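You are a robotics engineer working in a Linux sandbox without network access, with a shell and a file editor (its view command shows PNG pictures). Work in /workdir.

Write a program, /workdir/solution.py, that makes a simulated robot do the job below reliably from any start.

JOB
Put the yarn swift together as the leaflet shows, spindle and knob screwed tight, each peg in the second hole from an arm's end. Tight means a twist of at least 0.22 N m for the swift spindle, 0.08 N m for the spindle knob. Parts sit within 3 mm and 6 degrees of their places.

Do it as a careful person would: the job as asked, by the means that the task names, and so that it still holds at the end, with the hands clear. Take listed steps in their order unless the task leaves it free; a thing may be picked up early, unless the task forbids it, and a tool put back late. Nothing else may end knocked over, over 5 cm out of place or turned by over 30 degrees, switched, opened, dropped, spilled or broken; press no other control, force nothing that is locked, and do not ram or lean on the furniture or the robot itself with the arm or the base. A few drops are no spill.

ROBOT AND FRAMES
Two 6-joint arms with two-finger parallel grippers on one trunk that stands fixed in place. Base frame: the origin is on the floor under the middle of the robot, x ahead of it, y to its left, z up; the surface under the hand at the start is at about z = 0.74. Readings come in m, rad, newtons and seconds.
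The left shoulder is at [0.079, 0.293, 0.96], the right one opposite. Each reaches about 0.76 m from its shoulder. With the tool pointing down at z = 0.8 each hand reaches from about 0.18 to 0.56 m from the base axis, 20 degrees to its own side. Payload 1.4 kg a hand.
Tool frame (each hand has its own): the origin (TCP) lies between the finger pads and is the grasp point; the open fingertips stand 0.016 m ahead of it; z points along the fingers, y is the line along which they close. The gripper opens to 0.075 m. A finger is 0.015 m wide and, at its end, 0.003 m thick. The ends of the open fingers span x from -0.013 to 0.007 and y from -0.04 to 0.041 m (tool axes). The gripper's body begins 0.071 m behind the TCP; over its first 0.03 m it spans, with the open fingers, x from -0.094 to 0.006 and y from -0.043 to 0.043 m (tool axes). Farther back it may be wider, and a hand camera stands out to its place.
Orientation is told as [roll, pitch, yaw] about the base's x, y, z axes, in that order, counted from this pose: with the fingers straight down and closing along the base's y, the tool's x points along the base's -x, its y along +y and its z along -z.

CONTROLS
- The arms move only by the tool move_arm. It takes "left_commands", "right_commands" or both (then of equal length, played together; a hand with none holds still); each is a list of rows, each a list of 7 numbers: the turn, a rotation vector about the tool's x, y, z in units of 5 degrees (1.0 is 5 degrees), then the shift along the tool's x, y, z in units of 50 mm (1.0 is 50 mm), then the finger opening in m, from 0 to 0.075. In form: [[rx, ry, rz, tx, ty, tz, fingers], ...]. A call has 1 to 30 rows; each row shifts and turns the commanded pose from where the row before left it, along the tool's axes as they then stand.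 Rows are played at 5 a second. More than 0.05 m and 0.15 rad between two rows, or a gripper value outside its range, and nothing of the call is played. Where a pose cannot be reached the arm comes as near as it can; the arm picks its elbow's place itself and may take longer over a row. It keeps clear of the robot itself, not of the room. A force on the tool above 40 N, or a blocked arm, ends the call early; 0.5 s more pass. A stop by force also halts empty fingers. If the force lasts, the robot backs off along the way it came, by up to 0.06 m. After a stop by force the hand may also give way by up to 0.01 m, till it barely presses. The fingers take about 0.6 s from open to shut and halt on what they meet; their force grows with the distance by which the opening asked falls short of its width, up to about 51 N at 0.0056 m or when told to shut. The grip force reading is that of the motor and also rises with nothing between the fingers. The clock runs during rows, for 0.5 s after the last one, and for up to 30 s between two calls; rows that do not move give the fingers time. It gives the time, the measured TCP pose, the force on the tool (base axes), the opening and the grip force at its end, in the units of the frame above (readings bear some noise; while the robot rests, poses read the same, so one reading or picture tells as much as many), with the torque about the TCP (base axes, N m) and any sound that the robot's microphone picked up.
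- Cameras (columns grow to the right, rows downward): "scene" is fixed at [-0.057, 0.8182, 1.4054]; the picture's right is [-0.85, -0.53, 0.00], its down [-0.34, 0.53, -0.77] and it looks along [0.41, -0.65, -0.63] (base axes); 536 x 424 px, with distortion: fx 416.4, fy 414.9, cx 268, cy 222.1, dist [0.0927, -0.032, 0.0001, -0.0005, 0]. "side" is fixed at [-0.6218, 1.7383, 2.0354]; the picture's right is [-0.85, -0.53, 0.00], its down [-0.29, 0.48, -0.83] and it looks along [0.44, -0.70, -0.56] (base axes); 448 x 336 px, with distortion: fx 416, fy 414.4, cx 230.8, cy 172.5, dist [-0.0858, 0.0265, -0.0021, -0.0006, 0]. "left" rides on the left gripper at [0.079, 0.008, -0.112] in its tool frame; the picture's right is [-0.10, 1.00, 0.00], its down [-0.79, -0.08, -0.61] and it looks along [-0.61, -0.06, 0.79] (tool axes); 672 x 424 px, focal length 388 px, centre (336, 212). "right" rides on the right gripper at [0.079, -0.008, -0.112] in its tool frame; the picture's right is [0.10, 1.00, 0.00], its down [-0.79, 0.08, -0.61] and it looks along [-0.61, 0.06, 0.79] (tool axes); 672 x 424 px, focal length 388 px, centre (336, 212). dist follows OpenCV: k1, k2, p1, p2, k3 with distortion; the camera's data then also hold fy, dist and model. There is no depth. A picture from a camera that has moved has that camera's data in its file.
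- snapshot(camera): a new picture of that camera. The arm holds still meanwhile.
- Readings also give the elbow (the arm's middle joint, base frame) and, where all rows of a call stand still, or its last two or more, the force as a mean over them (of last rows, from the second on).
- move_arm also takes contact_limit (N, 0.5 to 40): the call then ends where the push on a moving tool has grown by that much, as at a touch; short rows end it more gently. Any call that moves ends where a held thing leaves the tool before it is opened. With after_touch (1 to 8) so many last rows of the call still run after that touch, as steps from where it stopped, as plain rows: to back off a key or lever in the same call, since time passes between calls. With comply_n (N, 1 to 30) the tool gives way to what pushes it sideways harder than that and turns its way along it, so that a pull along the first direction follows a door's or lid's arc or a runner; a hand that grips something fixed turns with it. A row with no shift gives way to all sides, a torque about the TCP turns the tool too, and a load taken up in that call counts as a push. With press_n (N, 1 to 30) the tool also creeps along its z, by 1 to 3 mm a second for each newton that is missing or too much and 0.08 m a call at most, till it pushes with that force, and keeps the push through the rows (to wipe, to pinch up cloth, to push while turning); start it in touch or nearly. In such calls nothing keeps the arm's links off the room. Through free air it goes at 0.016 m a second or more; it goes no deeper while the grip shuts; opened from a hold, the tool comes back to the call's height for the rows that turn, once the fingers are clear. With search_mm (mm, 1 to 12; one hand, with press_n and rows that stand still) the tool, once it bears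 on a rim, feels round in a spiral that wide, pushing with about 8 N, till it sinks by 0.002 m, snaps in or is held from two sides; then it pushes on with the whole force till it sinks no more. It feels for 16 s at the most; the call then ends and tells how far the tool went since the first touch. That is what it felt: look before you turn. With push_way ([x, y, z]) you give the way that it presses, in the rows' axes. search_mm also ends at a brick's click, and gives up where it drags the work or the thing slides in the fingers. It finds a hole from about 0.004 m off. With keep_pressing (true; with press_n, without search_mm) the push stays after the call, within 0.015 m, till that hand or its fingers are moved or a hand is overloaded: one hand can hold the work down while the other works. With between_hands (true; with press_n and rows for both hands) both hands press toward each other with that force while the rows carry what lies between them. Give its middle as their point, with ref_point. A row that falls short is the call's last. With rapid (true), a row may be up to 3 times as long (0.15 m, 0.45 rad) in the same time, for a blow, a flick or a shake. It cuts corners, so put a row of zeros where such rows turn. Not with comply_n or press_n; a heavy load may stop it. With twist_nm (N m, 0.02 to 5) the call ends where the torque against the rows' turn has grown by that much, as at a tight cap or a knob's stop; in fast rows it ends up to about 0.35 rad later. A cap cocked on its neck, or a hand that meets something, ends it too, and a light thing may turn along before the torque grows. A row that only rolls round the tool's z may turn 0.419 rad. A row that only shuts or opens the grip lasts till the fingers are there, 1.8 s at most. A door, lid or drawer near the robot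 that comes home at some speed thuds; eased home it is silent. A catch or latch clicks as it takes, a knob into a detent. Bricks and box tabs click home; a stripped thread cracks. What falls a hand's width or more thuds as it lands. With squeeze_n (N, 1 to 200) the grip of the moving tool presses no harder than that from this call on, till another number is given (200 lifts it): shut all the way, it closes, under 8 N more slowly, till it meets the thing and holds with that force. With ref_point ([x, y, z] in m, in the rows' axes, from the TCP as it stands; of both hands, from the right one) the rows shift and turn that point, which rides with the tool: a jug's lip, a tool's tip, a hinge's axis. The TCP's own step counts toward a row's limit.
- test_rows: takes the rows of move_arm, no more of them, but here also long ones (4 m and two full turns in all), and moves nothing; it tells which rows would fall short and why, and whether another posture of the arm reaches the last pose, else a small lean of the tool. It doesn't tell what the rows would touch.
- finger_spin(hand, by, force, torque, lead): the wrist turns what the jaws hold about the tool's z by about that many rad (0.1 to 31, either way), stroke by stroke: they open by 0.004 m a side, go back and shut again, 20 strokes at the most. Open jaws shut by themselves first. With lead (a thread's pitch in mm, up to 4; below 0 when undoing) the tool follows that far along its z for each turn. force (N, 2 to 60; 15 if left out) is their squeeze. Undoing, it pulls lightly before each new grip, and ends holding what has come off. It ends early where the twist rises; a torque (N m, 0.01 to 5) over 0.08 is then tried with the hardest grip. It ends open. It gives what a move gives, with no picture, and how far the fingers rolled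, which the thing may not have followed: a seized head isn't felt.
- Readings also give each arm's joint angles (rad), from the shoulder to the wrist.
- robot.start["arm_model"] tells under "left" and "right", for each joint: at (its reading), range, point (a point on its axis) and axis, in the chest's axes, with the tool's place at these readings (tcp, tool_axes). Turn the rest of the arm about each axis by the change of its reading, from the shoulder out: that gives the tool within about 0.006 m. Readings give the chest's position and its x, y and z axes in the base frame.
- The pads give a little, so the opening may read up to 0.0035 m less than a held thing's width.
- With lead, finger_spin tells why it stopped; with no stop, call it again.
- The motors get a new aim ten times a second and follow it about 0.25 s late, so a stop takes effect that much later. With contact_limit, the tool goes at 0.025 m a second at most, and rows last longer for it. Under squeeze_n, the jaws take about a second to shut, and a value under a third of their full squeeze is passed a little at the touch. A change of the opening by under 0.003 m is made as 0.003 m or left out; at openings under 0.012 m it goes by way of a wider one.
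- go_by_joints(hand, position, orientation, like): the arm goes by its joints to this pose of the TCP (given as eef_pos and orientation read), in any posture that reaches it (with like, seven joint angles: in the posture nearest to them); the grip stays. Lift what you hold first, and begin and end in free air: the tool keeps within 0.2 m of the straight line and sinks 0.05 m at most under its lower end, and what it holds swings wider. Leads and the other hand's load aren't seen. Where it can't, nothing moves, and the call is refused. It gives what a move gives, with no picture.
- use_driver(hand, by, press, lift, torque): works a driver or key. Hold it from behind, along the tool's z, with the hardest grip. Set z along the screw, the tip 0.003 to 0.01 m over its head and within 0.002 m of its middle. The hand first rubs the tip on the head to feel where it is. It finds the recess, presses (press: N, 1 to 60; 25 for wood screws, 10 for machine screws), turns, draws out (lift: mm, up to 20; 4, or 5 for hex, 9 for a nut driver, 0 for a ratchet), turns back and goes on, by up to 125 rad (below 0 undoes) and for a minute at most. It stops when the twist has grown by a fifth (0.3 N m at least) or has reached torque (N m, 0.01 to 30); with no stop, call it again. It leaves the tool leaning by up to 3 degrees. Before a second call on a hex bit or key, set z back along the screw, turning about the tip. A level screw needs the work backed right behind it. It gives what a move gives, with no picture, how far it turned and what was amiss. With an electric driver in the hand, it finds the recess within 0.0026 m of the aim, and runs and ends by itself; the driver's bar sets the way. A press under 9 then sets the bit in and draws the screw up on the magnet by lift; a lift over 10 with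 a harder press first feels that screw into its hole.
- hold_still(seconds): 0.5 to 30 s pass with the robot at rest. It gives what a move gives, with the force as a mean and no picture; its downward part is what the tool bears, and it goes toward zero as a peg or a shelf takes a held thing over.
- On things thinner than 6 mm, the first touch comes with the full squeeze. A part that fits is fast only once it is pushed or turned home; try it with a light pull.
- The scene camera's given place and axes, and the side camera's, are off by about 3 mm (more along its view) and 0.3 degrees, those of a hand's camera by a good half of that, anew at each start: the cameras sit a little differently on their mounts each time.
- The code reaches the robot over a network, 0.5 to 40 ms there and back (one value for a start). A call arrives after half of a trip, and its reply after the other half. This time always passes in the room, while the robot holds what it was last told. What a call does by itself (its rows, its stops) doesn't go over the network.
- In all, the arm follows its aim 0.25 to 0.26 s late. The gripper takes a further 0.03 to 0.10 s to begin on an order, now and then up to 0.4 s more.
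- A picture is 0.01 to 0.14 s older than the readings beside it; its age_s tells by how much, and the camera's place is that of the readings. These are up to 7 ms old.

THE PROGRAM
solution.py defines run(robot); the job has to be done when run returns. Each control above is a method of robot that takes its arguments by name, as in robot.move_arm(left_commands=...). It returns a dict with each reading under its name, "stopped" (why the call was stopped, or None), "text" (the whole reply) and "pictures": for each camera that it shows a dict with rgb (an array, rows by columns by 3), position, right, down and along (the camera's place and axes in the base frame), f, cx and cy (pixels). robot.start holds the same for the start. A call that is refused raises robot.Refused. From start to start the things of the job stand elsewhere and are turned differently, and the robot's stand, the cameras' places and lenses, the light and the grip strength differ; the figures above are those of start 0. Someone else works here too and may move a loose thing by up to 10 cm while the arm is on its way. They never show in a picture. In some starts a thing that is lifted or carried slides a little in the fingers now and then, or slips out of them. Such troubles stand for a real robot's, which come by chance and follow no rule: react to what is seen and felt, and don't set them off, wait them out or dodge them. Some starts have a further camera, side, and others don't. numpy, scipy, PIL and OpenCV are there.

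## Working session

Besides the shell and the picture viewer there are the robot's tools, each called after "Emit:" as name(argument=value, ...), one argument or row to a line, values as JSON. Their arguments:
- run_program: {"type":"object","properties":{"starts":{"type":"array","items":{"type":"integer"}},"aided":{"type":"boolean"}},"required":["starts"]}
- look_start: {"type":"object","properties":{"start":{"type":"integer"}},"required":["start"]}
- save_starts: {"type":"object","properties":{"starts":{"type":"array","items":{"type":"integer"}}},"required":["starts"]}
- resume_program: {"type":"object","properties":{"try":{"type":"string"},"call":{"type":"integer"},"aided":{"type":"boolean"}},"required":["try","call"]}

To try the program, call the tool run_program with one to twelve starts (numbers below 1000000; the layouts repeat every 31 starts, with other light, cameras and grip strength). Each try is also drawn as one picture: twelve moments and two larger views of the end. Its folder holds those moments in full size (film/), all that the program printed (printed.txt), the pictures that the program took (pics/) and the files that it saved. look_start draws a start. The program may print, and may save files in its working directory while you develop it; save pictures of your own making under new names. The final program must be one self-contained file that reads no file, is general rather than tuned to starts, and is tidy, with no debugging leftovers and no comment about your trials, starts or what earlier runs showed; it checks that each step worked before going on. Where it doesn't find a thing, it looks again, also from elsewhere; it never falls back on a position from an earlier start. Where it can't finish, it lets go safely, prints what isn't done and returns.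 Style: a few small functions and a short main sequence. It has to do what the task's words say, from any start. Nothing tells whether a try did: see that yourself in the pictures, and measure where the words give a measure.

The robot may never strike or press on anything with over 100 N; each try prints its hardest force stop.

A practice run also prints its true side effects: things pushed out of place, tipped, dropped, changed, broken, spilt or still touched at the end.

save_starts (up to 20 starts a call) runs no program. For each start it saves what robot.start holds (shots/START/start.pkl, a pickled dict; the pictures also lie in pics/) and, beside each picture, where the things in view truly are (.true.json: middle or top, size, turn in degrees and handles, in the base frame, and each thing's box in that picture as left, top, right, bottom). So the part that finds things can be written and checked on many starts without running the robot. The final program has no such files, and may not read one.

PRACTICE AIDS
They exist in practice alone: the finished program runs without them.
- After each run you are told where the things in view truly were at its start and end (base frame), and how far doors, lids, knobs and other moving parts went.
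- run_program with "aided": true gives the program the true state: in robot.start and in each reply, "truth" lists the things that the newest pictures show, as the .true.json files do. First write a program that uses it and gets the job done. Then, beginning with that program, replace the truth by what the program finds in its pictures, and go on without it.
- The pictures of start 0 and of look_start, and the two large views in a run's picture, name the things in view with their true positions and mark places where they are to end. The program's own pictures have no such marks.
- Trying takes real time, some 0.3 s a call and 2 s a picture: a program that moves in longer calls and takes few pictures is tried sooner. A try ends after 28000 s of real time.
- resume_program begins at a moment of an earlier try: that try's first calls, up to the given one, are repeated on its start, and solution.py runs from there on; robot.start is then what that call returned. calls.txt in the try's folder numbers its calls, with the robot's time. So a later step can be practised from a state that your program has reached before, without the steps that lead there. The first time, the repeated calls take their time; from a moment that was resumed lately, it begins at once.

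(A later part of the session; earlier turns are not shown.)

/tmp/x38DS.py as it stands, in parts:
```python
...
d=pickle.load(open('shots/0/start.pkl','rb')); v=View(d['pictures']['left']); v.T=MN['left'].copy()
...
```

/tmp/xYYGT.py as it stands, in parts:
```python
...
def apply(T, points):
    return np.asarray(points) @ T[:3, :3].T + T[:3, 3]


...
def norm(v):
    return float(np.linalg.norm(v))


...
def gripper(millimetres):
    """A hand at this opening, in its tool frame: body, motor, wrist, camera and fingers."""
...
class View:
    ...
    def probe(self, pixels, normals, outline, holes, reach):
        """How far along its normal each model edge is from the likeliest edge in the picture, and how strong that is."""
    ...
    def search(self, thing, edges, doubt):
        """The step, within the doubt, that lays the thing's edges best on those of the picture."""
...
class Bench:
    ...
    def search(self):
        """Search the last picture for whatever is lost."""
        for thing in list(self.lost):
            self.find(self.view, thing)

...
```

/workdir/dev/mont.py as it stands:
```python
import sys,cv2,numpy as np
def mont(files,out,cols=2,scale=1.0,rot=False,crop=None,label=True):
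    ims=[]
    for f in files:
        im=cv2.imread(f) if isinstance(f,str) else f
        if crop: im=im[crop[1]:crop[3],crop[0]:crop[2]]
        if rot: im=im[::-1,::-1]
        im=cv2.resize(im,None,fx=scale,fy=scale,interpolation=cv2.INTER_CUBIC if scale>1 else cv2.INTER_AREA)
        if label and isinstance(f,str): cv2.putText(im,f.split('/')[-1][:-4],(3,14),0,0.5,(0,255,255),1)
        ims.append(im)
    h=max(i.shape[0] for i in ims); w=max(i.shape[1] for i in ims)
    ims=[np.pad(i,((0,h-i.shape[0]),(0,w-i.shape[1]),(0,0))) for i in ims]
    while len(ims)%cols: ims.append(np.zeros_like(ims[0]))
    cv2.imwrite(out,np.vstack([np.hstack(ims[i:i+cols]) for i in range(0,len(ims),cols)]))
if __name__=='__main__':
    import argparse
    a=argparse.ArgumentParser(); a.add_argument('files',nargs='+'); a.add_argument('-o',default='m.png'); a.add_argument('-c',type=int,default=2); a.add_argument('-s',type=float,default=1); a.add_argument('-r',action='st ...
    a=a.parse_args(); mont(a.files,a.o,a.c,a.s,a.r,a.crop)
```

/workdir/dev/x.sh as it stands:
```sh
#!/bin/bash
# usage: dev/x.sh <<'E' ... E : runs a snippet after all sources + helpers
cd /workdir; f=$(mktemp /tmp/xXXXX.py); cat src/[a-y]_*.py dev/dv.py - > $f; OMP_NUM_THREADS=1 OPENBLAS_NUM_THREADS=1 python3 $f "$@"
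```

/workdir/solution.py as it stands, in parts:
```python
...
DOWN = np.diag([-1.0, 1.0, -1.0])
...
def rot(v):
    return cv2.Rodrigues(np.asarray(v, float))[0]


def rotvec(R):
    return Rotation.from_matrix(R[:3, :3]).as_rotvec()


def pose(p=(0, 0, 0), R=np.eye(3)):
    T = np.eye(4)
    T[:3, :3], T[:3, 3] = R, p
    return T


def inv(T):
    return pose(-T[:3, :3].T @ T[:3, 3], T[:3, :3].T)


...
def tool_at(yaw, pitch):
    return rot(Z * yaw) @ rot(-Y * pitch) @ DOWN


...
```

View /workdir/runs/026_start25/film.png

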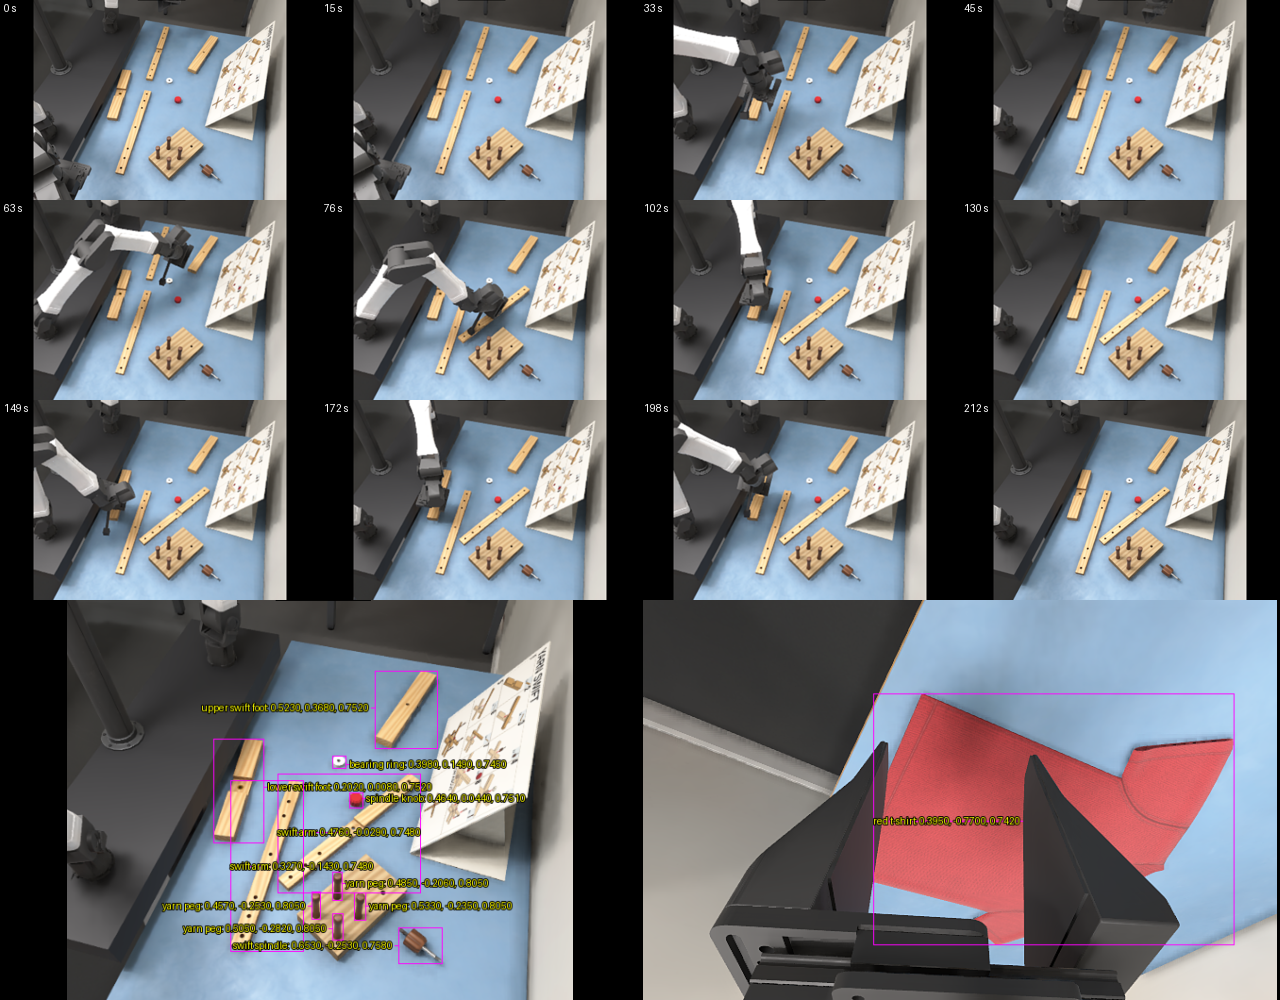

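```bash
cd /workdir; sed -n 100,167p src/b_shapes.py; grep -h "meet the robot" runs/02[3-6]_start*/log.txt | wc -l; grep -l "meet the robot" runs/02[0-6]_start*/log.txt; cat dev/hooks.py | head -60
```

```text
def without_notch(shape):
    """What a bar and its twin have in common."""
    common = copy.copy(shape)
    common.edges = shape.edges[np.abs(shape.edges[:, 0]) > 0.03]
    return common


ARM_HOLES = [(x, 0.004) for x in (0, -0.18, -0.14, -0.1, 0.1, 0.14, 0.18)]
LOWER_FOOT = bar(0.28, 0.044, 0.024, True, 0.0015, 0.003, [(0, 0.00675)])
UPPER_FOOT = bar(0.28, 0.044, 0.024, False, 0.0015, 0.003, [(0, 0.00435)])
LOWER_ARM = bar(0.4, 0.032, 0.016, True, 0, 0, ARM_HOLES)
UPPER_ARM = bar(0.4, 0.032, 0.016, False, 0, 0, ARM_HOLES)
ANY_FOOT, ANY_ARM = without_notch(UPPER_FOOT), without_notch(UPPER_ARM)
RING = Shape().lathe([(0.01485, -0.005), (0.01535, 0.005)]).hole(0, 0, 0.005, 0.004, 1)
KNOB = Shape().lathe([(0.011, -0.0115), (0.0155, -0.0063), (0.0155, 0.007), (0.012, 0.0118)], 0.001)
KNOB.hole(0, 0, -0.0115, 0.004, -1)
SPINDLE = Shape().lathe([(0.003, -0.045), (0.0039, -0.044), (0.0039, -0.025), (0.017, -0.025), (0.017, 0.0012),
                         (0.0143, 0.0067), (0.0039, 0.0067), (0.0039, 0.0436), (0.0027, 0.045)], 0.0012)
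PEG = Shape().lathe([(0.003, -0.049), (0.00375, -0.048), (0.00375, -0.035), (0.0078, -0.035), (0.0078, -0.0313),
                     (0.006, -0.023), (0.006, 0.025), (0.0078, 0.033), (0.0078, 0.0475), (0.006, 0.049)])
BLOCK = Shape().prism([(-0.095, -0.014), (0.095, -0.014), (0.095, 0.015), (-0.095, 0.015)], 0.055)
BLOCK.box((-0.095, -0.055, -0.015), (0.095, 0.055, 0.015))
STAND = Shape(0.004).box((-0.09, -0.432, 0.8), (0.164, 0.432, 0.85)).box((-0.09, -0.04, 0.8), (-0.01, 0.04, 1.5))
STAND.box((0.01, 0.25, 0.8), (0.11, 0.35, 1.0)).box((0.01, -0.35, 0.8), (0.11, -0.25, 1.0))
LEAFLET = Shape(0.008)
for share in np.linspace(0, 0.9, 10):
    LEAFLET.hull([(x, y, z) for y in (-0.212, 0.212) for k in (share, share + 0.1)
                  for x, z in ((0.1365 * k, 0.265 * k), (0.1365 * k + 0.01, 0))])
PAGE = np.array([(0.045, -0.21, 0.087), (0, -0.21, 0), (0, 0.21, 0), (0.045, 0.21, 0.087)])
for a, b, out in zip(PAGE, PAGE[1:], (-Y, unit([-0.1365, 0, -0.265]), Y)):
    front = unit([-0.265, 0, 0.1365])
    LEAFLET.edge(a, b, unit(front + out / 20), unit(out / 20 - front), SMOOTH, roughness=0.002)

FINGER = [(x, y, 0.0165) for x in (-0.004, 0.007) for y in (0, 0.002)] + [(0.008, 0.007, -0.015), (-0.022, 0.006, -0.015),
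                                                                          (-0.022, 0, -0.015), (0.008, 0, -0.015)]
KNUCKLE = FINGER[4:] + [(x, y, z) for x in (-0.055, 0.009) for y in (0, 0.023) for z in (-0.055, -0.072)]


@functools.cache
def gripper(millimetres):
    """A hand at this opening, in its tool frame: body, motor, wrist, camera and fingers."""
    shape = Shape(0.002).box((-0.099, -0.043, -0.101), (0.008, 0.043, -0.064))
    shape.box((-0.08, -0.035, -0.27), (-0.008, 0.035, -0.1)).box((-0.01, -0.015, -0.17), (0.066, 0.015, -0.125))
    shape.box((0.064, -0.024, -0.142), (0.107, 0.024, -0.113))
    for side in (-1, 1):
        for piece in (FINGER, KNUCKLE):
            shape.hull((np.array(piece) + Y * millimetres / 2000) * [1, side, 1])
    return shape


FINGER_OUTLINE = [  # mm, in the left hand's tool frame, fully open
    (8.9, -38.3, 9.0, 8.8, -42.8, -15.2), (9.0, -44.0, -19.0, 8.6, -59.6, -54.9), (8.6, -60.1, -57.4, 8.8, -60.0, -62.4),
    (-43.2, -36.3, -44.0, -6.0, -36.0, 9.0), (-2.1, -37.0, 13.6, 4.5, -37.1, 14.0), (7.5, -36.9, 12.0, 7.5, -38.4, 12.3),
    (8.7, 43.6, -14.1, 8.8, 39.6, 8.0), (8.7, 57.3, -47.8, 8.9, 44.8, -18.5), (8.9, 59.1, -71.2, 8.7, 59.2, -56.0),
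    (-8.1, 37.6, 13.7, -39.2, 38.5, -28.8), (1.8, 38.5, 18.3, -4.9, 38.3, 17.5), (7.7, 39.4, 12.0, 7.7, 38.0, 12.2),
    (8.5, 25.0, -65.5, 8.8, 7.3, -65.6)]


def finger_outline(sign):
    """The open fingers as the hand's own camera sees them; the right hand is the left one's mirror image."""
    shape, mirror = Shape(radius=1.0), np.array([1, sign, 1])
    for a, b in np.reshape(FINGER_OUTLINE, (-1, 2, 3)) / 1000:
        sight = unit(np.array([0.079, 0.008, -0.112]) - a)
        out = unit(np.cross(b - a, sight))
        shape.edge(a * mirror, b * mirror, unit(out + sight) * mirror, unit(out - sight) * mirror, SMOOTH)
    return shape
27
runs/023_start0/log.txt
runs/023_start14/log.txt
runs/026_start25/log.txt
# development hooks: logging, checkpoints
LOG=open('log.txt','w')
exec(open('/workdir/dev/lay.py').read())
def P(*a): print(*a,file=LOG); LOG.flush()
TMAX=1300 if 'fake' not in os.getcwd() else 1e9
class Rob:
    _is_robot=True
    def __init__(s,r,n=0): s.r=r; s.start=r.start; s.n=n; s.Refused=r.Refused; s.truth=r.start.get('truth'); s.npic=0; s.t=r.start.get('time_s',0)
    def __getattr__(s,name):
        f=getattr(s.r,name)
        def g(**kw):
            try: o=f(**kw)
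            except s.Refused as e:
                P('   REFUSED',name,e); raise
            if name!='test_rows': s.n+=1
            s.truth=o.get('truth',s.truth); s.t=o.get('time_s',s.t)
            if s.t>TMAX: raise RuntimeError('dev abort')
            if name=='snapshot': s.last_pic=o['pictures'][kw['camera']]; s.npic+=1; return o
            side=kw.get('hand') or ('left' if 'left_commands' in kw or 'right_commands' not in kw else 'right')
            opt={k:(round(v,3) if isinstance(v,float) else v) for k,v in kw.items() if 'commands' not in k and k!='hand'}
            extra=[l for l in o['text'].split('\n') if not l.startswith(('time_s','left_e','right_e','left_o','right_o','left_c','right_c','left_f','right_f','left_g','right_g','left_j','right_j','chest','left joints','right joints','truth'))]
            if side+'_eef_pos' in o:
                P('   #%d %.1fs'%(s.n,s.t),side[0],name if name!='move_arm' else '%dr'%len(kw[side+'_commands']),opt or '',o[side+'_eef_pos'],'F',o[side+'_contact_force'],'M',o[side+'_ft_torque'],'g %.4f %.0f'%(o[side+'_opening'],o[side+'_gripper_force']),' | '.join(extra)[:400])
            else: P('   ',name,o['text'][:400])
            return o
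        return g
LOOKS=[]
_sight=Bench.sight
def sight(self,view,thing,others):
    T0=inv(view.camera.T)@thing.T; r=_sight(self,view,thing,others)
    d=gap(view.camera.T@T0,thing.T)
    self.note=getattr(self,'note',[])+['%s%s'%(thing.name.replace('lower ','L').replace('upper ','U'),('(%.0f,%.0f,%.0f|%.1f)'%(*d[:3]*1000,np.degrees(norm(d[3:]))) if norm(d[:3])>.001 or norm(d[3:])>.01 else '') if r else {False:'!',None:'.'}[r])]
    return r
Bench.sight=sight
_look=Bench.look
def look(self,hand,*a,**k):
    self.note=[]; self.view=None; state=dumps(self); r=_look(self,hand,*a,**k)
    P(' look %d'%len(LOOKS),hand.name,' '.join(self.note))
    pic=self.robot.last_pic; cam=getattr(hand,'camera',hand)
    LOOKS.append(dict(state=state,n=self.robot.n,pic=dict(pic,rgb=None,png=cv2.imencode('.png',np.asarray(pic['rgb'],np.uint8))[1]),cam=cam.T,things=[(t.name,t.T) for t in self.things],hands=[(h.T,h.opening) for h in self.hands],truth=self.robot.truth,side=hand.name))
    with open('looks.pkl','ab') as f: pickle.dump(LOOKS[-1],f); LOOKS[-1]=None
    return r
Bench.look=look
_find=Bench.find
def find(self,view,thing):
    _find(self,view,thing)
    if thing not in self.lost: P('   found',thing.name,thing.p.round(3).tolist(),'lying' if lies(thing) else '')
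Bench.find=find
def checkpoint(B,name,**extra):
    P('== checkpoint',name,'call',B.robot.n,'t %.0f'%B.robot.t)
    open('cp_%s.pkl'%name,'wb').write(dumps((B,B.robot.n,extra)))
def restore(robot,path):
    r=Rob(robot); B,r.n,extra=loads(open(path,'rb').read(),r); return B
def versus(B,*names):
    for u in truth_things(B.robot.truth or []):
        c=[t for t in B.things if t.name==u.name or 'arm' in t.name and 'arm' in u.name]
        if c and (not names or u.name in names):
            t=min(c,key=lambda t:norm(t.p-u.p)); P('    truth',u.name,u.p.round(3).tolist(),'y%.0f est y%.0f'%(np.degrees(heading(u.T[:3,0])),np.degrees(heading(t.T[:3,0]))),'est-true',((t.p-u.p)*1000).round(1))
def NOTE(B,tag,t,T,mouth=0):
    d=gap(T@pose(Z*mouth),t.T@pose(Z*mouth)); tr=[u for u in truth_things(B.robot.truth or []) if u.name==t.name or 'arm' in t.name and 'arm' in u.name]
```

```bash
cd /workdir; cat > exp/probe_stand.py <<'E'
def run(robot):
    import pickle
    out=[]
    for side,sign,y in (("right",-1,-0.06),("left",1,0.06)):
        T0=pose(robot.start[side+"_eef_pos"],Rotation.from_euler("xyz",robot.start[side+"_orientation"]).as_matrix()@DOWN)
        yaw0=-sign*np.pi/2
        cases=[(yaw0,p,l,o,z) for p in (0,0.6) for l in (0,0.18,0.35,0.5) for o in (0.045,0.057) for z in (0.755,0.785,0.815)]
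        cases+=[(yaw0,0.3,0.18,o,0.755) for o in (0.0,0.02,0.075)]
        cases+=[(yaw0*k,p,0,0.05,z) for k in (0.5,1.5) for p in (0,0.4) for z in (0.755,0.785)]
        if side=="left": cases=cases[::3]
        for yaw,pitch,lean,o,z in cases:
            R=rot(Y*lean)@tool_at(yaw,pitch)
            path=[T0]+[pose([x,y,z],R) for x in np.r_[0.33,0.27-0.003*np.arange(29)]]
            rows=[[*map(float,np.r_[np.degrees(rotvec(inv(A)@B))/5,(inv(A)@B)[:3,3]/0.05]),o] for A,B in zip(path,path[1:])]
            r=robot.test_rows(**{side+"_commands":rows})
            out.append((side,yaw,pitch,lean,o,z,path,r["text"]))
            if len(out)<3: print(r.keys(),r["text"])
    pickle.dump(out,open("probe.pkl","wb"))
E
cat src/[a-y]_*.py | grep -v '#D$' > solution.py; cat exp/probe_stand.py >> solution.py; python3 -m py_compile solution.py
```

```text
(no output)
```

Emit:
run_program(
  starts=[25],
  aided=true,
)

```text
start 25: the program ran to its end; ended at 1 s after 79 calls; force stops 0; side effects: none; picture: runs/027_start25/film.png
truly, at the start (base frame, m): lower swift foot middle [0.202, 0.008, 0.752], turned -83.0 degrees; upper swift foot middle [0.523, 0.368, 0.752], turned 76.0 degrees; bearing ring middle [0.398, 0.149, 0.745], turned -106.0 degrees; swift arm middle [0.294, 0.328, 0.748], turned -87.0 degrees; swift arm middle [0.327, -0.143, 0.748], turned -88.0 degrees; yarn peg middle [0.485, -0.206, 0.805], turned -121.0 degrees; yarn peg middle [0.533, -0.235, 0.805], turned -121.0 degrees; yarn peg middle [0.457, -0.253, 0.805], turned -121.0 degrees; yarn peg middle [0.505, -0.282, 0.805], turned -121.0 degrees; swift spindle middle [0.653, -0.253, 0.758], turned 64.0 degrees; spindle knob middle [0.464, 0.044, 0.751], turned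 56.0 degrees; red t-shirt middle [0.395, -0.77, 0.742], its own corners (two of the hem, then the upper outer ends) [[0.177, -0.637, 0.742], [0.204, -0.937, 0.743], [0.516, -0.99, 0.743], [0.475, -0.531, 0.743]], the middle of its top edge [0.574, -0.754, 0.742], 100% lying open; peg block middle [0.517, -0.207, 0.755], turned -121.0 degrees
truly, at the end (base frame, m): lower swift foot middle [0.202, 0.008, 0.752], turned -83.0 degrees; upper swift foot middle [0.523, 0.368, 0.752], turned 76.0 degrees; bearing ring middle [0.398, 0.149, 0.745], turned -106.0 degrees; swift arm middle [0.294, 0.328, 0.748], turned -87.0 degrees; swift arm middle [0.327, -0.143, 0.748], turned -88.0 degrees; yarn peg middle [0.485, -0.206, 0.805], turned -121.0 degrees; yarn peg middle [0.533, -0.235, 0.805], turned -121.0 degrees; yarn peg middle [0.457, -0.253, 0.805], turned -121.0 degrees; yarn peg middle [0.505, -0.282, 0.805], turned -121.0 degrees; swift spindle middle [0.653, -0.253, 0.758], turned 64.0 degrees; spindle knob middle [0.464, 0.044, 0.751], turned 56.0 degrees; red t-shirt middle [0.395, -0.77, 0.742], its own corners (two of the hem, then the upper outer ends) [[0.177, -0.637, 0.742], [0.204, -0.937, 0.743], [0.516, -0.99, 0.743], [0.475, -0.531, 0.743]], the middle of its top edge [0.574, -0.754, 0.742], 100% lying open; peg block middle [0.517, -0.207, 0.755], turned -121.0 degrees
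dict_keys(['stopped', 'text', 'right hand would fall short', 'truth', 'pictures']) right hand would fall short: row 17, 18, 19, 20, 21, 22, 23, 24, 25, 26, 27, 28, 29, 30 (row 17: the arm would meet the robot's body; short by 0.003 m and 0.0 rad; no clear posture reaches the last pose from here)
dict_keys(['stopped', 'text', 'right hand would fall short', 'truth', 'pictures']) right hand would fall short: row 17, 18, 19, 20, 21, 22, 23, 24, 25, 26, 27, 28, 29, 30 (row 17: the arm would meet the robot's body; short by 0.003 m and 0.0 rad; no clear posture reaches the last pose from here)
```

```bash
cd /workdir; dev/x.sh <<'E'
import re,pickle
out=pickle.load(open('runs/027_start25/probe.pkl','rb'))
def dist(P):
    lo,hi=np.array([-0.09,-0.432,0.8]),np.array([0.164,0.432,0.85])
    return np.linalg.norm(np.maximum(np.maximum(lo-P,P-hi),0),axis=1)
for side,yaw,pitch,lean,o,z,path,text in out:
    m=re.search(r'\(row (\d+): ([^;]*); short by ([\d.]+)',text)
    if not m: print(side,round(yaw,2),pitch,lean,o,z,'free',text[:60]); continue
    T=path[int(m[1])].copy(); T[0,3]+=float(m[3])
    S=gripper(round(o*500)*2).skin; d=dist(apply(T,S))
    print(side[0],round(yaw,2),pitch,lean,o,z,'x %.4f'%T[0,3],'d %.1f'%(d.min()*1000),(S[d.argmin()]*1000).round(), '' if 'body' in m[2] else m[2])
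E
```

```text
r 1.57 0 0 0.045 0.755 x 0.2280 d 19.0 [-34.  45. -55.] 
r 1.57 0 0 0.045 0.785 x 0.2280 d 19.0 [-34.  45. -55.] 
r 1.57 0 0 0.045 0.815 x 0.2230 d 20.8 [-41.  41. -46.] 
r 1.57 0 0 0.057 0.755 x 0.2280 d 13.0 [-55.  51. -72.] 
r 1.57 0 0 0.057 0.785 x 0.2280 d 13.0 [-55.  51. -61.] 
r 1.57 0 0 0.057 0.815 x 0.2230 d 15.3 [-27.  44. -37.] 
r 1.57 0 0.18 0.045 0.755 x 0.2180 d 19.6 [-55.  45. -55.] 
r 1.57 0 0.18 0.045 0.785 x 0.2180 d 19.6 [-55.  45. -55.] 
r 1.57 0 0.18 0.045 0.815 x 0.2130 d 20.0 [-31.  37. -35.] 
r 1.57 0 0.18 0.057 0.755 x 0.2180 d 13.7 [-55.  51. -55.] 
r 1.57 0 0.18 0.057 0.785 x 0.2180 d 13.7 [-55.  51. -55.] 
r 1.57 0 0.18 0.057 0.815 x 0.2130 d 15.0 [-31.  43. -35.] 
r 1.57 0 0.35 0.045 0.755 x 0.2050 d 17.6 [-55.  45. -55.] 
r 1.57 0 0.35 0.045 0.785 x 0.2050 d 17.2 [ 8. 26.  1.] 
r 1.57 0 0.35 0.045 0.815 x 0.2080 d 15.8 [-4. 24. 16.] 
r 1.57 0 0.35 0.057 0.755 x 0.2050 d 12.0 [-34.  51. -55.] 
r 1.57 0 0.35 0.057 0.785 x 0.2050 d 11.2 [ 8. 32.  1.] 
r 1.57 0 0.35 0.057 0.815 x 0.2080 d 10.2 [-4. 30. 16.] 
r 1.57 0 0.5 0.045 0.755 x 0.1970 d 17.5 [-31.  37. -35.] 
r 1.57 0 0.5 0.045 0.785 x 0.2050 d 17.6 [ 8. 26.  1.] 
r 1.57 0 0.5 0.045 0.815 x 0.2070 d 14.0 [-4. 24. 16.] 
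r 1.57 0 0.5 0.057 0.755 x 0.1970 d 12.0 [ -6.  39. -24.] 
r 1.57 0 0.5 0.057 0.785 x 0.2050 d 12.1 [-1. 31.  9.] 
r 1.57 0 0.5 0.057 0.815 x 0.2070 d 8.8 [-4. 30. 16.] 
r 1.57 0.6 0 0.045 0.755 x 0.2280 d 19.0 [-34.  45. -55.] 
r 1.57 0.6 0 0.045 0.785 x 0.2280 d 19.0 [-34.  45. -55.] 
r 1.57 0.6 0 0.045 0.815 x 0.2270 d 18.8 [  9.  45. -55.] 
r 1.57 0.6 0 0.057 0.755 x 0.2280 d 13.0 [-55.  51. -72.] 
r 1.57 0.6 0 0.057 0.785 x 0.2280 d 13.0 [-34.  51. -55.] 
r 1.57 0.6 0 0.057 0.815 x 0.2270 d 13.1 [  9.  51. -55.] 
r 1.57 0.6 0.18 0.045 0.755 x 0.2200 d 18.9 [  9.  45. -55.] 
r 1.57 0.6 0.18 0.045 0.785 x 0.2200 d 18.9 [  9.  45. -55.] 
r 1.57 0.6 0.18 0.045 0.815 x 0.2170 d 18.8 [  9.  41. -46.] 
r 1.57 0.6 0.18 0.057 0.755 x 0.2200 d 13.0 [  9.  51. -55.] 
r 1.57 0.6 0.18 0.057 0.785 x 0.2200 d 13.0 [  9.  51. -55.] 
r 1.57 0.6 0.18 0.057 0.815 x 0.2170 d 13.7 [  9.  47. -46.] 
r 1.57 0.6 0.35 0.045 0.755 x 0.2090 d 16.6 [  9.  45. -55.] 
r 1.57 0.6 0.35 0.045 0.785 x 0.2090 d 16.6 [  9.  45. -55.] 
r 1.57 0.6 0.35 0.045 0.815 x 0.2080 d 15.4 [ 7. 24. 16.] 
r 1.57 0.6 0.35 0.057 0.755 x 0.2090 d 10.9 [  9.  51. -55.] 
r 1.57 0.6 0.35 0.057 0.785 x 0.2090 d 10.9 [  9.  51. -55.] 
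r 1.57 0.6 0.35 0.057 0.815 x 0.2080 d 9.8 [ 7. 30. 16.] 
r 1.57 0.6 0.5 0.045 0.755 x 0.2000 d 15.5 [  9.  41. -46.] 
r 1.57 0.6 0.5 0.045 0.785 x 0.2050 d 16.8 [ 8. 26.  1.] 
r 1.57 0.6 0.5 0.045 0.815 x 0.2080 d 14.5 [ 7. 24. 16.] 
r 1.57 0.6 0.5 0.057 0.755 x 0.2000 d 10.0 [  9.  44. -37.] 
r 1.57 0.6 0.5 0.057 0.785 x 0.2050 d 10.8 [ 8. 32.  1.] 
r 1.57 0.6 0.5 0.057 0.815 x 0.2080 d 9.2 [ 7. 30. 16.] 
r 1.57 0.3 0.18 0.0 0.755 x 0.2190 d 23.2 [  8.  43. -64.] 
r 1.57 0.3 0.18 0.02 0.755 x 0.2190 d 23.2 [  8.  43. -64.] 
r 1.57 0.3 0.18 0.075 0.755 x 0.2190 d 3.9 [  9.  61. -55.] 
r 0.79 0 0 0.05 0.755 x 0.2130 d 8.7 [  9.  48. -55.] 
r 0.79 0 0 0.05 0.785 x 0.2130 d 8.7 [  9.  48. -55.] 
r 0.79 0.4 0 0.05 0.755 x 0.2650 d 0.0 [  78.   24. -123.] 
r 0.79 0.4 0 0.05 0.785 x 0.2640 d 0.0 [ 101.   10. -113.] 
r 2.36 0 0 0.05 0.755 x 0.2760 d 11.6 [-99.  43. -81.] 
r 2.36 0 0 0.05 0.785 x 0.2760 d 11.6 [-99.  43. -64.] 
r 2.36 0.4 0 0.05 0.755 x 0.2540 d 13.0 [-99.  43. -64.] 
r 2.36 0.4 0 0.05 0.785 x 0.2420 d 24.4 [-55.  48. -55.] 
l -1.57 0 0 0.045 0.755 x 0.2280 d 19.0 [-34. -45. -55.] 
l -1.57 0 0 0.057 0.755 x 0.2280 d 13.0 [-55. -51. -72.] 
l -1.57 0 0.18 0.045 0.755 x 0.2180 d 19.6 [-55. -45. -55.] 
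l -1.57 0 0.18 0.057 0.755 x 0.2180 d 13.7 [-55. -51. -55.] 
l -1.57 0 0.35 0.045 0.755 x 0.2040 d 16.6 [-55. -45. -55.] 
l -1.57 0 0.35 0.057 0.755 x 0.2040 d 11.0 [-34. -51. -55.] 
l -1.57 0 0.5 0.045 0.755 x 0.1960 d 16.5 [-31. -37. -35.] 
l -1.57 0 0.5 0.057 0.755 x 0.1960 d 11.1 [-19. -39. -25.] 
l -1.57 0.6 0 0.045 0.755 x 0.2270 d 18.0 [-34. -45. -55.] 
l -1.57 0.6 0 0.057 0.755 x 0.2270 d 12.0 [-55. -51. -72.] 
l -1.57 0.6 0.18 0.045 0.755 x 0.2200 d 18.9 [  9. -45. -55.] 
l -1.57 0.6 0.18 0.057 0.755 x 0.2200 d 13.0 [  9. -51. -55.] 
l -1.57 0.6 0.35 0.045 0.755 x 0.2090 d 16.6 [  9. -45. -55.] 
l -1.57 0.6 0.35 0.057 0.755 x 0.2090 d 10.9 [  9. -51. -55.] 
l -1.57 0.6 0.5 0.045 0.755 x 0.2000 d 15.5 [  9. -41. -46.] 
l -1.57 0.6 0.5 0.057 0.755 x 0.2000 d 10.0 [  9. -44. -37.] 
l -1.57 0.3 0.18 0.0 0.755 x 0.2190 d 23.2 [  8. -43. -64.] 
l -0.79 0 0 0.05 0.755 x 0.2120 d 7.7 [  9. -48. -55.] 
l -0.79 0.4 0 0.05 0.785 x 0.2630 d 0.0 [ 107.  -24. -113.] 
l -2.36 0.4 0 0.05 0.755 x 0.2530 d 12.0 [-99. -43. -64.] 
```

```bash
cd /workdir; grep -v "^ look\|^   #\|truth\|found" runs/026_start8/log.txt | cut -c1-160 | head -24; python3 dev/st.py 026 2>&1 | cut -c1-330
```

```text
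>> twins foot -65 [(np.float64(0.74), 337), (np.float64(1.0), 292)]
>> twins arm -16 [(np.float64(0.87), 227), (np.float64(1.0), 197)]
== checkpoint survey call 12 t 35
>> site 3.0 1014 [0.39 0.12] 75
PLAN relay upper arm inf None
TROUBLE lay_foot the upper arm can't be cleared away
== checkpoint trouble_12 call 12 t 35
>> site 3.0 1014 [0.39 0.12] 75
PLAN relay upper arm 1.7 ('left', array([3.14, 0.3 , 0.  , 0.03, 0.  ]), array([0.5, 0.6]))
PLAN lower foot 0.7 left [3.14 0.3  0.   0.04 0.  ]
== checkpoint step1 call 46 t 78
PLAN upper foot 1.6 left [0.   0.3  0.05 0.04 0.  ]
>> fit upper foot left 0.3 [0.47 0.74 1.71 0.41 1.6  0.21]
>> lap1 [-0.8 -7.4 -7.4]
>> lap2 [  0.5   0.1 -20.3]
>> upper foot left off [0.1 0.  0.4] tilt [0.  0.1] yaw 0.1 true [0.389, 0.12, 0.752] y-15 est-true [5.4 4.8 0.1]
== checkpoint step2 call 66 t 103
PLAN spindle 3.7 right [0.26 0.45 0.   0.03 0.  ]
>> fit spindle right 0.46 [0.89 0.93 1.22 0.58 1.58 0.12]
>> peck spindle [0 6] [0.9 6.8 0.7] [ 0.   0.1 -0.1]
>> feel [1.4 7.2 0.9]
>> peck spindle [0. 0.] [0.7 2.9 0.5] [0.  0.2 0.1]
>>   then [0.  4.7 0.4] 0.3
>> peck spindle [0. 0.] [-0.5  0.9 -0.4] [ 0.   0.1 -0. ]
# 1  survey@46/L6|R s1@88/L16|X s2@112/L23|Rf...H s3@183/L39| s4@306/L52|f...HHHHH s5@359/L67|f...HHH s6@402/L80|f....HHH s7@446/L94| <L95 knob is not where it was>f..H s8@506/L106| s9@613/L119|.H s10@649/L127|.H s11@673/L135|..H s12@701/L145|.H s13@727/L153| s14@742/L154|
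# 8  survey@34/L5|R <L5 upper arm can't be cleared away>R s1@78/L15|X s2@102/L22|f...H s3@146/L33| s4@273/L47| <L49 ring is not where it was>f..HHHH s5@324/L63|R !!L71 left the tool; the commanded pose  <L71 left arm was stopped: stopped in r> !!L71 left the tool; the commanded pose f..HHHH s6@437/L85|f...HHHH s7@481/L99|f...H s
# 13  survey@45/L6|R s1@100/L16|XXX s2@137/L28|f....H s3@177/L40| s4@292/L53|ff.HHHHH s5@338/L67|f.HHH s6@376/L78|f...HHH s7@421/L91|f.....H s8@481/L104| s9@593/L116|.H s10@627/L124|..H s11@666/L134|...H s12@699/L146|.............H s13@780/L178| s14@784/L179|
# 20  survey@57/L6|R s1@85/L11| !!L14 left the tool; the commanded pose  <L14 left arm was stopped: stopped in r> !!L14 left the tool; the commanded pose XX s2@137/L25|Rf.H s3@220/L39| s4@340/L52|f..HHHHH s5@380/L66|Rf.H.HH <L78 spindle is not where it was>f.HHHH s6@481/L88|f.......HHHH s7@545/L106|f..H s8@579/L116| s9@715/L128|
# 21  survey@34/L5| s1@57/L10|X s2@88/L17|f..H s3@121/L27| s4@232/L41|f..HHHHH s5@275/L55|f.HHH s6@317/L66|f..HHH s7@352/L78|f..H s8@390/L88| s9@514/L100| <L102 peg is not where it was>..H s10@566/L113|.H s11@592/L121|.....H s12@641/L137|.H s13@669/L145| s14@684/L146|
# 22  survey@88/L12|R <L18 lower foot is not where it was> s1@132/L24|XX s2@163/L34|f.HH s3@195/L44| s4@316/L57|f..HHH s5@350/L69|f.H.HHHH s6@388/L83|f.HH s7@426/L93|f..H s8@461/L103| s9@577/L115|...H s10@618/L127|.....H s11@660/L143|.H s12@686/L151|.H s13@714/L159| s14@718/L160|
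# 23  survey@27/L5|RR s1@80/L16|X s2@104/L23|f..H s3@138/L33| s4@257/L47|f.H..HHHHH s5@301/L63|f.HHH s6@336/L74|f..HHH s7@379/L86|f.H s8@410/L95| s9@533/L108|.HHH s10@569/L118|......H s11@623/L136|.H s12@660/L144|..H s13@703/L154| s14@707/L155|
# 25  survey@47/L6|RR <L12 left arm was stopped: it fell shor>R <L12 ">R <L13 right arm was stopped: it fell sho>R <L13 ">R <L14 left arm was stopped: it fell shor>R <L15 right arm was stopped: it fell sho>R <L16 ">
# 26  survey@96/L12|R s1@140/L22|X s2@165/L29|f....H s3@201/L41| s4@337/L54|f..HHHH s5@376/L67|f..HHH s6@420/L79|f..HHH s7@461/L91|f...H s8@503/L102| s9@631/L114|.H s10@661/L122|.HHHHHHH s11@713/L136|..H s12@751/L146|....H s13@790/L160| s14@793/L161|
# 29  survey@41/L6|R s1@91/L16|XXXX <L30 feet do not go into each other>X s2@162/L34|R <L40 spindle is not where it was>f...H s3@250/L52| s4@375/L65| <L67 ring is not where it was>f..HHHH s5@436/L81|f..HHH s6@483/L93|f....HHHH s7@529/L108|f...H s8@572/L119| s9@691/L131|....H s10@740/L145|.H s11@768/L153|..H s12@799/L163|..HHH s1
# 30  survey@40/L5|R s1@80/L15|X s2@105/L22|Rf.H s3@171/L36| s4@290/L50|f.HHH s5@326/L61| !!L64 left the tool; the commanded pose  <L64 left arm was stopped: stopped in r> !!L64 left the tool; the commanded pose f...HHH s6@380/L78|f...HHH s7@426/L91|f..H s8@457/L101| s9@581/L113|.H s10@613/L121|..H s11@658/L131|.H..H s12@714/L14
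# 112  survey@49/L7|R s1@93/L17|XX s2@123/L27|R <L34 spindle is not where it was>f.H s3@204/L44| s4@319/L57|f.HHHHH s5@357/L70|f..HHH s6@392/L82|f.HHH s7@425/L93|f...H s8@469/L104| s9@575/L116|.................... <L161 peg does not go in>......H s10@825/L176|..H s11@863/L186|T..H s12@950/L199|.H s13@978/L207|T s14@1010/L212|
```

```bash
cd /workdir; cat src/g_bench.py
```

```text
# ---------------------------------------------------------------- the bench: what is on it, and keeping track of that

class Kind(NamedTuple):
    """A kind of thing, and the patch of colour by which it is found."""
    shape: Shape
    colour: int
    patch: tuple  # its length and width
    rests: tuple  # the poses in which the thing may be, with the patch's middle over the origin


def flat(height):
    return pose(Z * (TABLE + height))


def on_side(height, shift=0.0):
    return pose((shift, 0, TABLE + height), rot(Y * np.pi / 2))


KINDS = {"leaflet": Kind(LEAFLET, WHITE, (0.02, 0.42), [pose((-0.01, 0, TABLE))]),
         "block": Kind(BLOCK, WOOD, (0.19, 0.11), [flat(0.015)]),
         "lower arm": Kind(ANY_ARM, WOOD, (0.4, 0.032), [flat(0.008)]),
         "upper arm": Kind(ANY_ARM, WOOD, (0.4, 0.032), [flat(0.008)]),
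         "lower foot": Kind(ANY_FOOT, WOOD, (0.28, 0.044), [flat(0.012)]),
         "upper foot": Kind(ANY_FOOT, WOOD, (0.28, 0.044), [flat(0.012)]),
         "knob": Kind(KNOB, RED, (0.028, 0.028), [flat(0.0115)]),
         "ring": Kind(RING, WHITE, (0.024, 0.024), [flat(0.005)]),
         "spindle": Kind(SPINDLE, BROWN, (0.03, 0.03), [flat(0.055), on_side(0.017, 0.009)]),
         "peg": Kind(PEG, BROWN, (0.09, 0.012), [on_side(0.0078)])}
TURNS_TO_TRY = {"peg": (0, np.pi), "block": (0, np.pi), "lower foot": (0, np.pi / 2)}
PEG_HOLES = [pose((x, y, 0.05)) for x in (0.015, 0.07) for y in (-0.028, 0.028)]

# How things tend to move on their carriers: on the table, in the fingers, on their seats, and the arms on the ring.
SLIDE = np.array([0.001, 0.001, 0.0001, 0.001, 0.001, 0.01])
SLIP = np.array([0.001, 0.0001, 0.001, 0.004, 0.02, 0.002])
RATTLE = np.array([0.0002, 0.0002, 0.0005, 0.004, 0.004, 0.002])
SPIN = np.array([0.0001, 0.0001, 0.0002, 0.006, 0.006, 0.02])
ROCK = np.array([0, 0, 0, 0.02, 0.02, 0])


def play(thing):
    if thing.carrier is None:
        return SLIDE * [1, 1, 1, 1, 1, 4 if lies(thing) else 1]
    return SLIP if isinstance(thing.carrier, Hand) else SPIN if thing.name == "lower arm" else RATTLE


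def is_bar(thing):
    return thing.shape.radius > 0.12


def lies(thing):
    return abs(thing.T[2, 2]) < 0.6


def patches(plan, size):
    """The likeliest few places and yaws of a patch of that size, in a plan that is 1 on its colour and -1 on the table."""
    yaws = np.arange(-18, 18) * np.pi / 36 if size[0] != size[1] else [0]
    span = np.arange(-(n := int(max(size) / 2 / STEP) + 9), n + 1) * STEP
    x, y = np.meshgrid(span, span, indexing="ij")
    scores = []
    for c, s in zip(np.cos(yaws), np.sin(yaws)):
        beyond = np.maximum(np.abs(c * x + s * y) - size[0] / 2, np.abs(c * y - s * x) - size[1] / 2)
        inside, around = (cv2.filter2D(plan, -1, part / part.sum(), borderType=cv2.BORDER_CONSTANT)
                          for part in (beyond < 0, np.abs(beyond - 0.018) < 0.007))
        scores.append((inside > 0.35) * (inside - around))
    best, which = np.max(scores, 0), np.argmax(scores, 0)
    for _ in range(3):
        cell = np.unravel_index(best.argmax(), best.shape)
        if best[cell] > 0.6:
            yield pose((*PLAN[cell], 0), rot(Z * yaws[which[cell]]))
        best[np.linalg.norm(PLAN - PLAN[cell], axis=2) < 0.02 + max(size) / 4] = 0


def levelled(T, rest):
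    """The pose nearest to T in which a thing rests like that."""
    axis = 2 if abs(rest[2, 2]) < 0.6 else 0
    return pose((*T[:2, 3], rest[2, 3]), rot(Z * heading(T[:3, axis])) @ rest[:3, :3])


class Bench:
    """The hands, the things on the table, and what the cameras have told about them."""

    def __init__(self, robot):
        self.robot, self.belief, self.view = robot, Belief(), None
        self.hands = [Hand(robot, side, self.belief) for side in ("left", "right")]
        self.parts = {name: self.belief.enter(Thing(name, kind.shape), SLIDE) for name, kind in KINDS.items() if name != "peg"}
        self.pegs = [self.belief.enter(Thing("peg", PEG, hole, self.parts["block"]), 3 * RATTLE) for hole in PEG_HOLES]
        self.stand, self.lost = Thing("stand", STAND), list(self.parts.values())
        self.table, self.site, self.missed = np.zeros(PLAN.shape[:2], np.uint8), None, None
        for hand in self.hands:
            view = View(robot.start["pictures"][hand.name], hand.camera)
            self.sight(view, Thing("fingers", finger_outline(hand.sign), carrier=hand), [])

    @property
    def things(self):
        """All things whose place is known."""
        return [thing for thing in [*self.parts.values(), *self.pegs] if thing.chain[-1] not in self.lost]

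    def around(self, thing):
        return [other for other in self.things + self.hands + [self.stand] if other is not thing]

    def forget(self, thing):
        self.belief.hand_over(thing, None)
        self.lost += [thing] * (thing not in self.lost)

    def shake(self, thing, size):
        """The thing, or whatever it stands on, may have moved."""
        for link in thing.chain:
            if link.name in KINDS:
                self.belief.loosen(link, play(link) * size)

    def sight(self, view, thing, others):
        """Fit the thing to the picture. True if it is seen, False if it is not where it should be, None if hidden."""
        found = view.fit(thing, others, 2 * self.belief.doubt(thing, view.camera) + LEEWAY)
        if found is None:
            return None
        if found.quality < 0.8:
            known = self.belief.P.copy()
            self.shake(thing, 3)
            again = view.fit(thing, others, 2 * self.belief.doubt(thing, view.camera) + LEEWAY)
            found, self.belief.P = again if again and again.quality > found.quality + 0.1 else found, known
        for size in (0.5, 1, 2, 4, 0) if found.quality > 0.55 + min(12 * norm(found.T[:3, 3] - thing.p), 0.25) else ():
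            if self.belief.surprise(thing, view.camera, found.T, found.information) < 12:
                self.belief.observe(thing, view.camera, found.T, found.information)
                return True
            self.belief.loosen(view.camera.carrier, WOBBLE * min(size, 1))
            self.shake(thing, size)
        return False

    def align(self, view):
        """While an arm's error is still large, lay the edges of all things together on its picture."""
        middle = Thing("middle", local=pose(apply(view.camera.T, 0.35 * Z)))
        for _ in range(2):
            doubt, edges = self.belief.doubt(middle, view.camera), []
            for thing in self.things:
                edges.append(view.edges(thing, self.around(thing)))
                edges[-1][0][:, :3] = apply(thing.T, edges[-1][0][:, :3]) - middle.p
            if np.trace(doubt[:3, :3]) > 0.012 ** 2 and sum(len(rows) for rows, _, _ in edges) > 80:
                step = view.search(middle, [np.concatenate(part) for part in zip(*edges)], doubt)
                self.belief.observe(middle, view.camera, moved(middle.T, step[:3], step[3:]), 4 * np.linalg.inv(doubt))

    def follow(self, view, arm):
        """The mounted arms spin freely: try this one at every turn."""
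        lower = self.parts["lower arm"]
        start, best = lower.local, (0.75, None)
        for turn in np.arange(-7, 8) * (0.11 if self.parts["upper arm"].carrier is lower else 0.21):
            lower.local = moved(start, turn=Z * turn)
            found = view.fit(arm, self.around(arm), 2 * self.belief.doubt(arm, view.camera) + LEEWAY + np.diag([0] * 5 + [0.003]))
            if found and found.count > 60 and found.quality > best[0]:
                best = (found.quality, moved(lower.local, turn=Z * gap(arm.T, found.T)[5]))
        lower.local = start if best[1] is None else best[1]
        self.belief.loosen(lower, SPIN)

    def look(self, hand):
        """Take a picture with this hand, and fit all known things to it."""
        self.view = view = hand.picture()
        lower, seen = self.parts["lower arm"], {}
        if hand.held:
            self.belief.loosen(hand.held, SLIP * 0.3)
        if lower.carrier is self.parts["spindle"]:
            self.belief.loosen(lower, SPIN * 0.5)
        if not hand.aligned:
            self.align(view)
        shown = {thing: len(view.edges(thing, [hand])[0]) for thing in self.things if thing.name != "leaflet"}
        for again in (False, True):
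            for thing in sorted(shown, key=shown.get, reverse=True):
                if shown[thing] and seen.get(thing, False) is False:
                    if again and shown[thing] > 100 and is_bar(thing) and self.parts["spindle"] in thing.chain:
                        self.follow(view, thing)
                    seen[thing] = self.sight(view, thing, self.around(thing))
        hand.aligned |= sum(map(bool, seen.values())) > 1
        return seen

    def candidates(self, view, colours, thing):
        """Poses at which the picture has the thing's colour and no known thing accounts for it; each with its rest."""
        kind = KINDS[thing.name]
        image = colours[..., kind.colour] - colours[..., BLUE]
        for other in self.things:
            for _, corners in other.shape.hulls if KINDS[other.name].colour == kind.colour else ():
                cv2.fillConvexPoly(image, cv2.convexHull(view.project(apply(other.T, corners)).clip(-999, 1999).astype(np.int32)), 0)
        if thing.name == "peg" and not lies(thing):
            yield thing.T, pose(Z * thing.p[2])
        for rest in kind.rests:
            turns = TURNS_TO_TRY.get(thing.name, [0] if rest[2, 2] > 0.6 else np.arange(12) * np.pi / 6)
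            for place, turn in itertools.product(patches(view.from_above(image, rest[2, 3]), kind.patch), turns):
                yield place @ pose(R=rot(Z * turn)) @ rest, rest

    def find(self, view, thing):
        """Search the whole picture for a lost thing. The pegs tell which way round their block is."""
        colours, last, best = view.colours(), thing.local, (0.7, None)
        self.table |= view.from_above(colours[..., BLUE], TABLE) > 0.9
        riders = [other for other in [*self.parts.values(), *self.pegs] if thing in other.chain[1:]]
        for thing.local, rest in self.candidates(view, colours, thing):
            spread = np.array([0.007, 0.007, 0.001] + ([0.15] * 3 if lies(thing) else [0.005, 0.005, 0.04]))
            level = np.diag([0, 0, 1, 1, 1, 0])
            doubt = level @ self.belief.doubt(Thing("place", local=thing.T), view.camera) @ level + np.diag(spread ** 2)
            found = view.fit(thing, self.around(thing) + riders, doubt)
            if found and found.count > 20 and found.quality > 0.7 and eigh(found.information[:2, :2])[0][0] > 0.005 ** -2:
                score = found.quality
                if riders and thing.name == "block":
                    pegs = [apply(found.T @ peg.local, Z * z) for peg in riders for z in (-0.02, 0, 0.02)]
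                    score += sample(colours[..., BROWN], view.project(np.array(pegs))).mean()
                elif riders:
                    score += abs(found.T[:3, 0] @ last[:3, 0]) / 2
                best = max(best, (score, found, rest, spread), key=lambda entry: entry[0])
        thing.local = last
        if best[1]:
            _, found, rest, spread = best
            self.belief.put(thing, levelled(found.T, rest), spread * [10, 10, 0.3, 1, 1, 5])
            self.belief.observe(thing, view.camera, found.T, found.information)
            self.lost.remove(thing)

    def search(self):
        """Search the last picture for whatever is lost."""
        for thing in list(self.lost):
            self.find(self.view, thing)

    def on_table(self, poses, points):
        """For each pose, whether all these points are over what was seen of the table's top."""
        top = cv2.morphologyEx(np.pad(self.table, 30), cv2.MORPH_CLOSE, np.ones((45, 45), np.uint8))[30:-30, 30:-30]
        cells = np.round((spread_out(poses, points)[..., :2] - PLAN[0, 0]) / STEP).astype(int).clip(0, np.array(top.shape) - 1)
        return top[cells[..., 0], cells[..., 1]].all(1)
```

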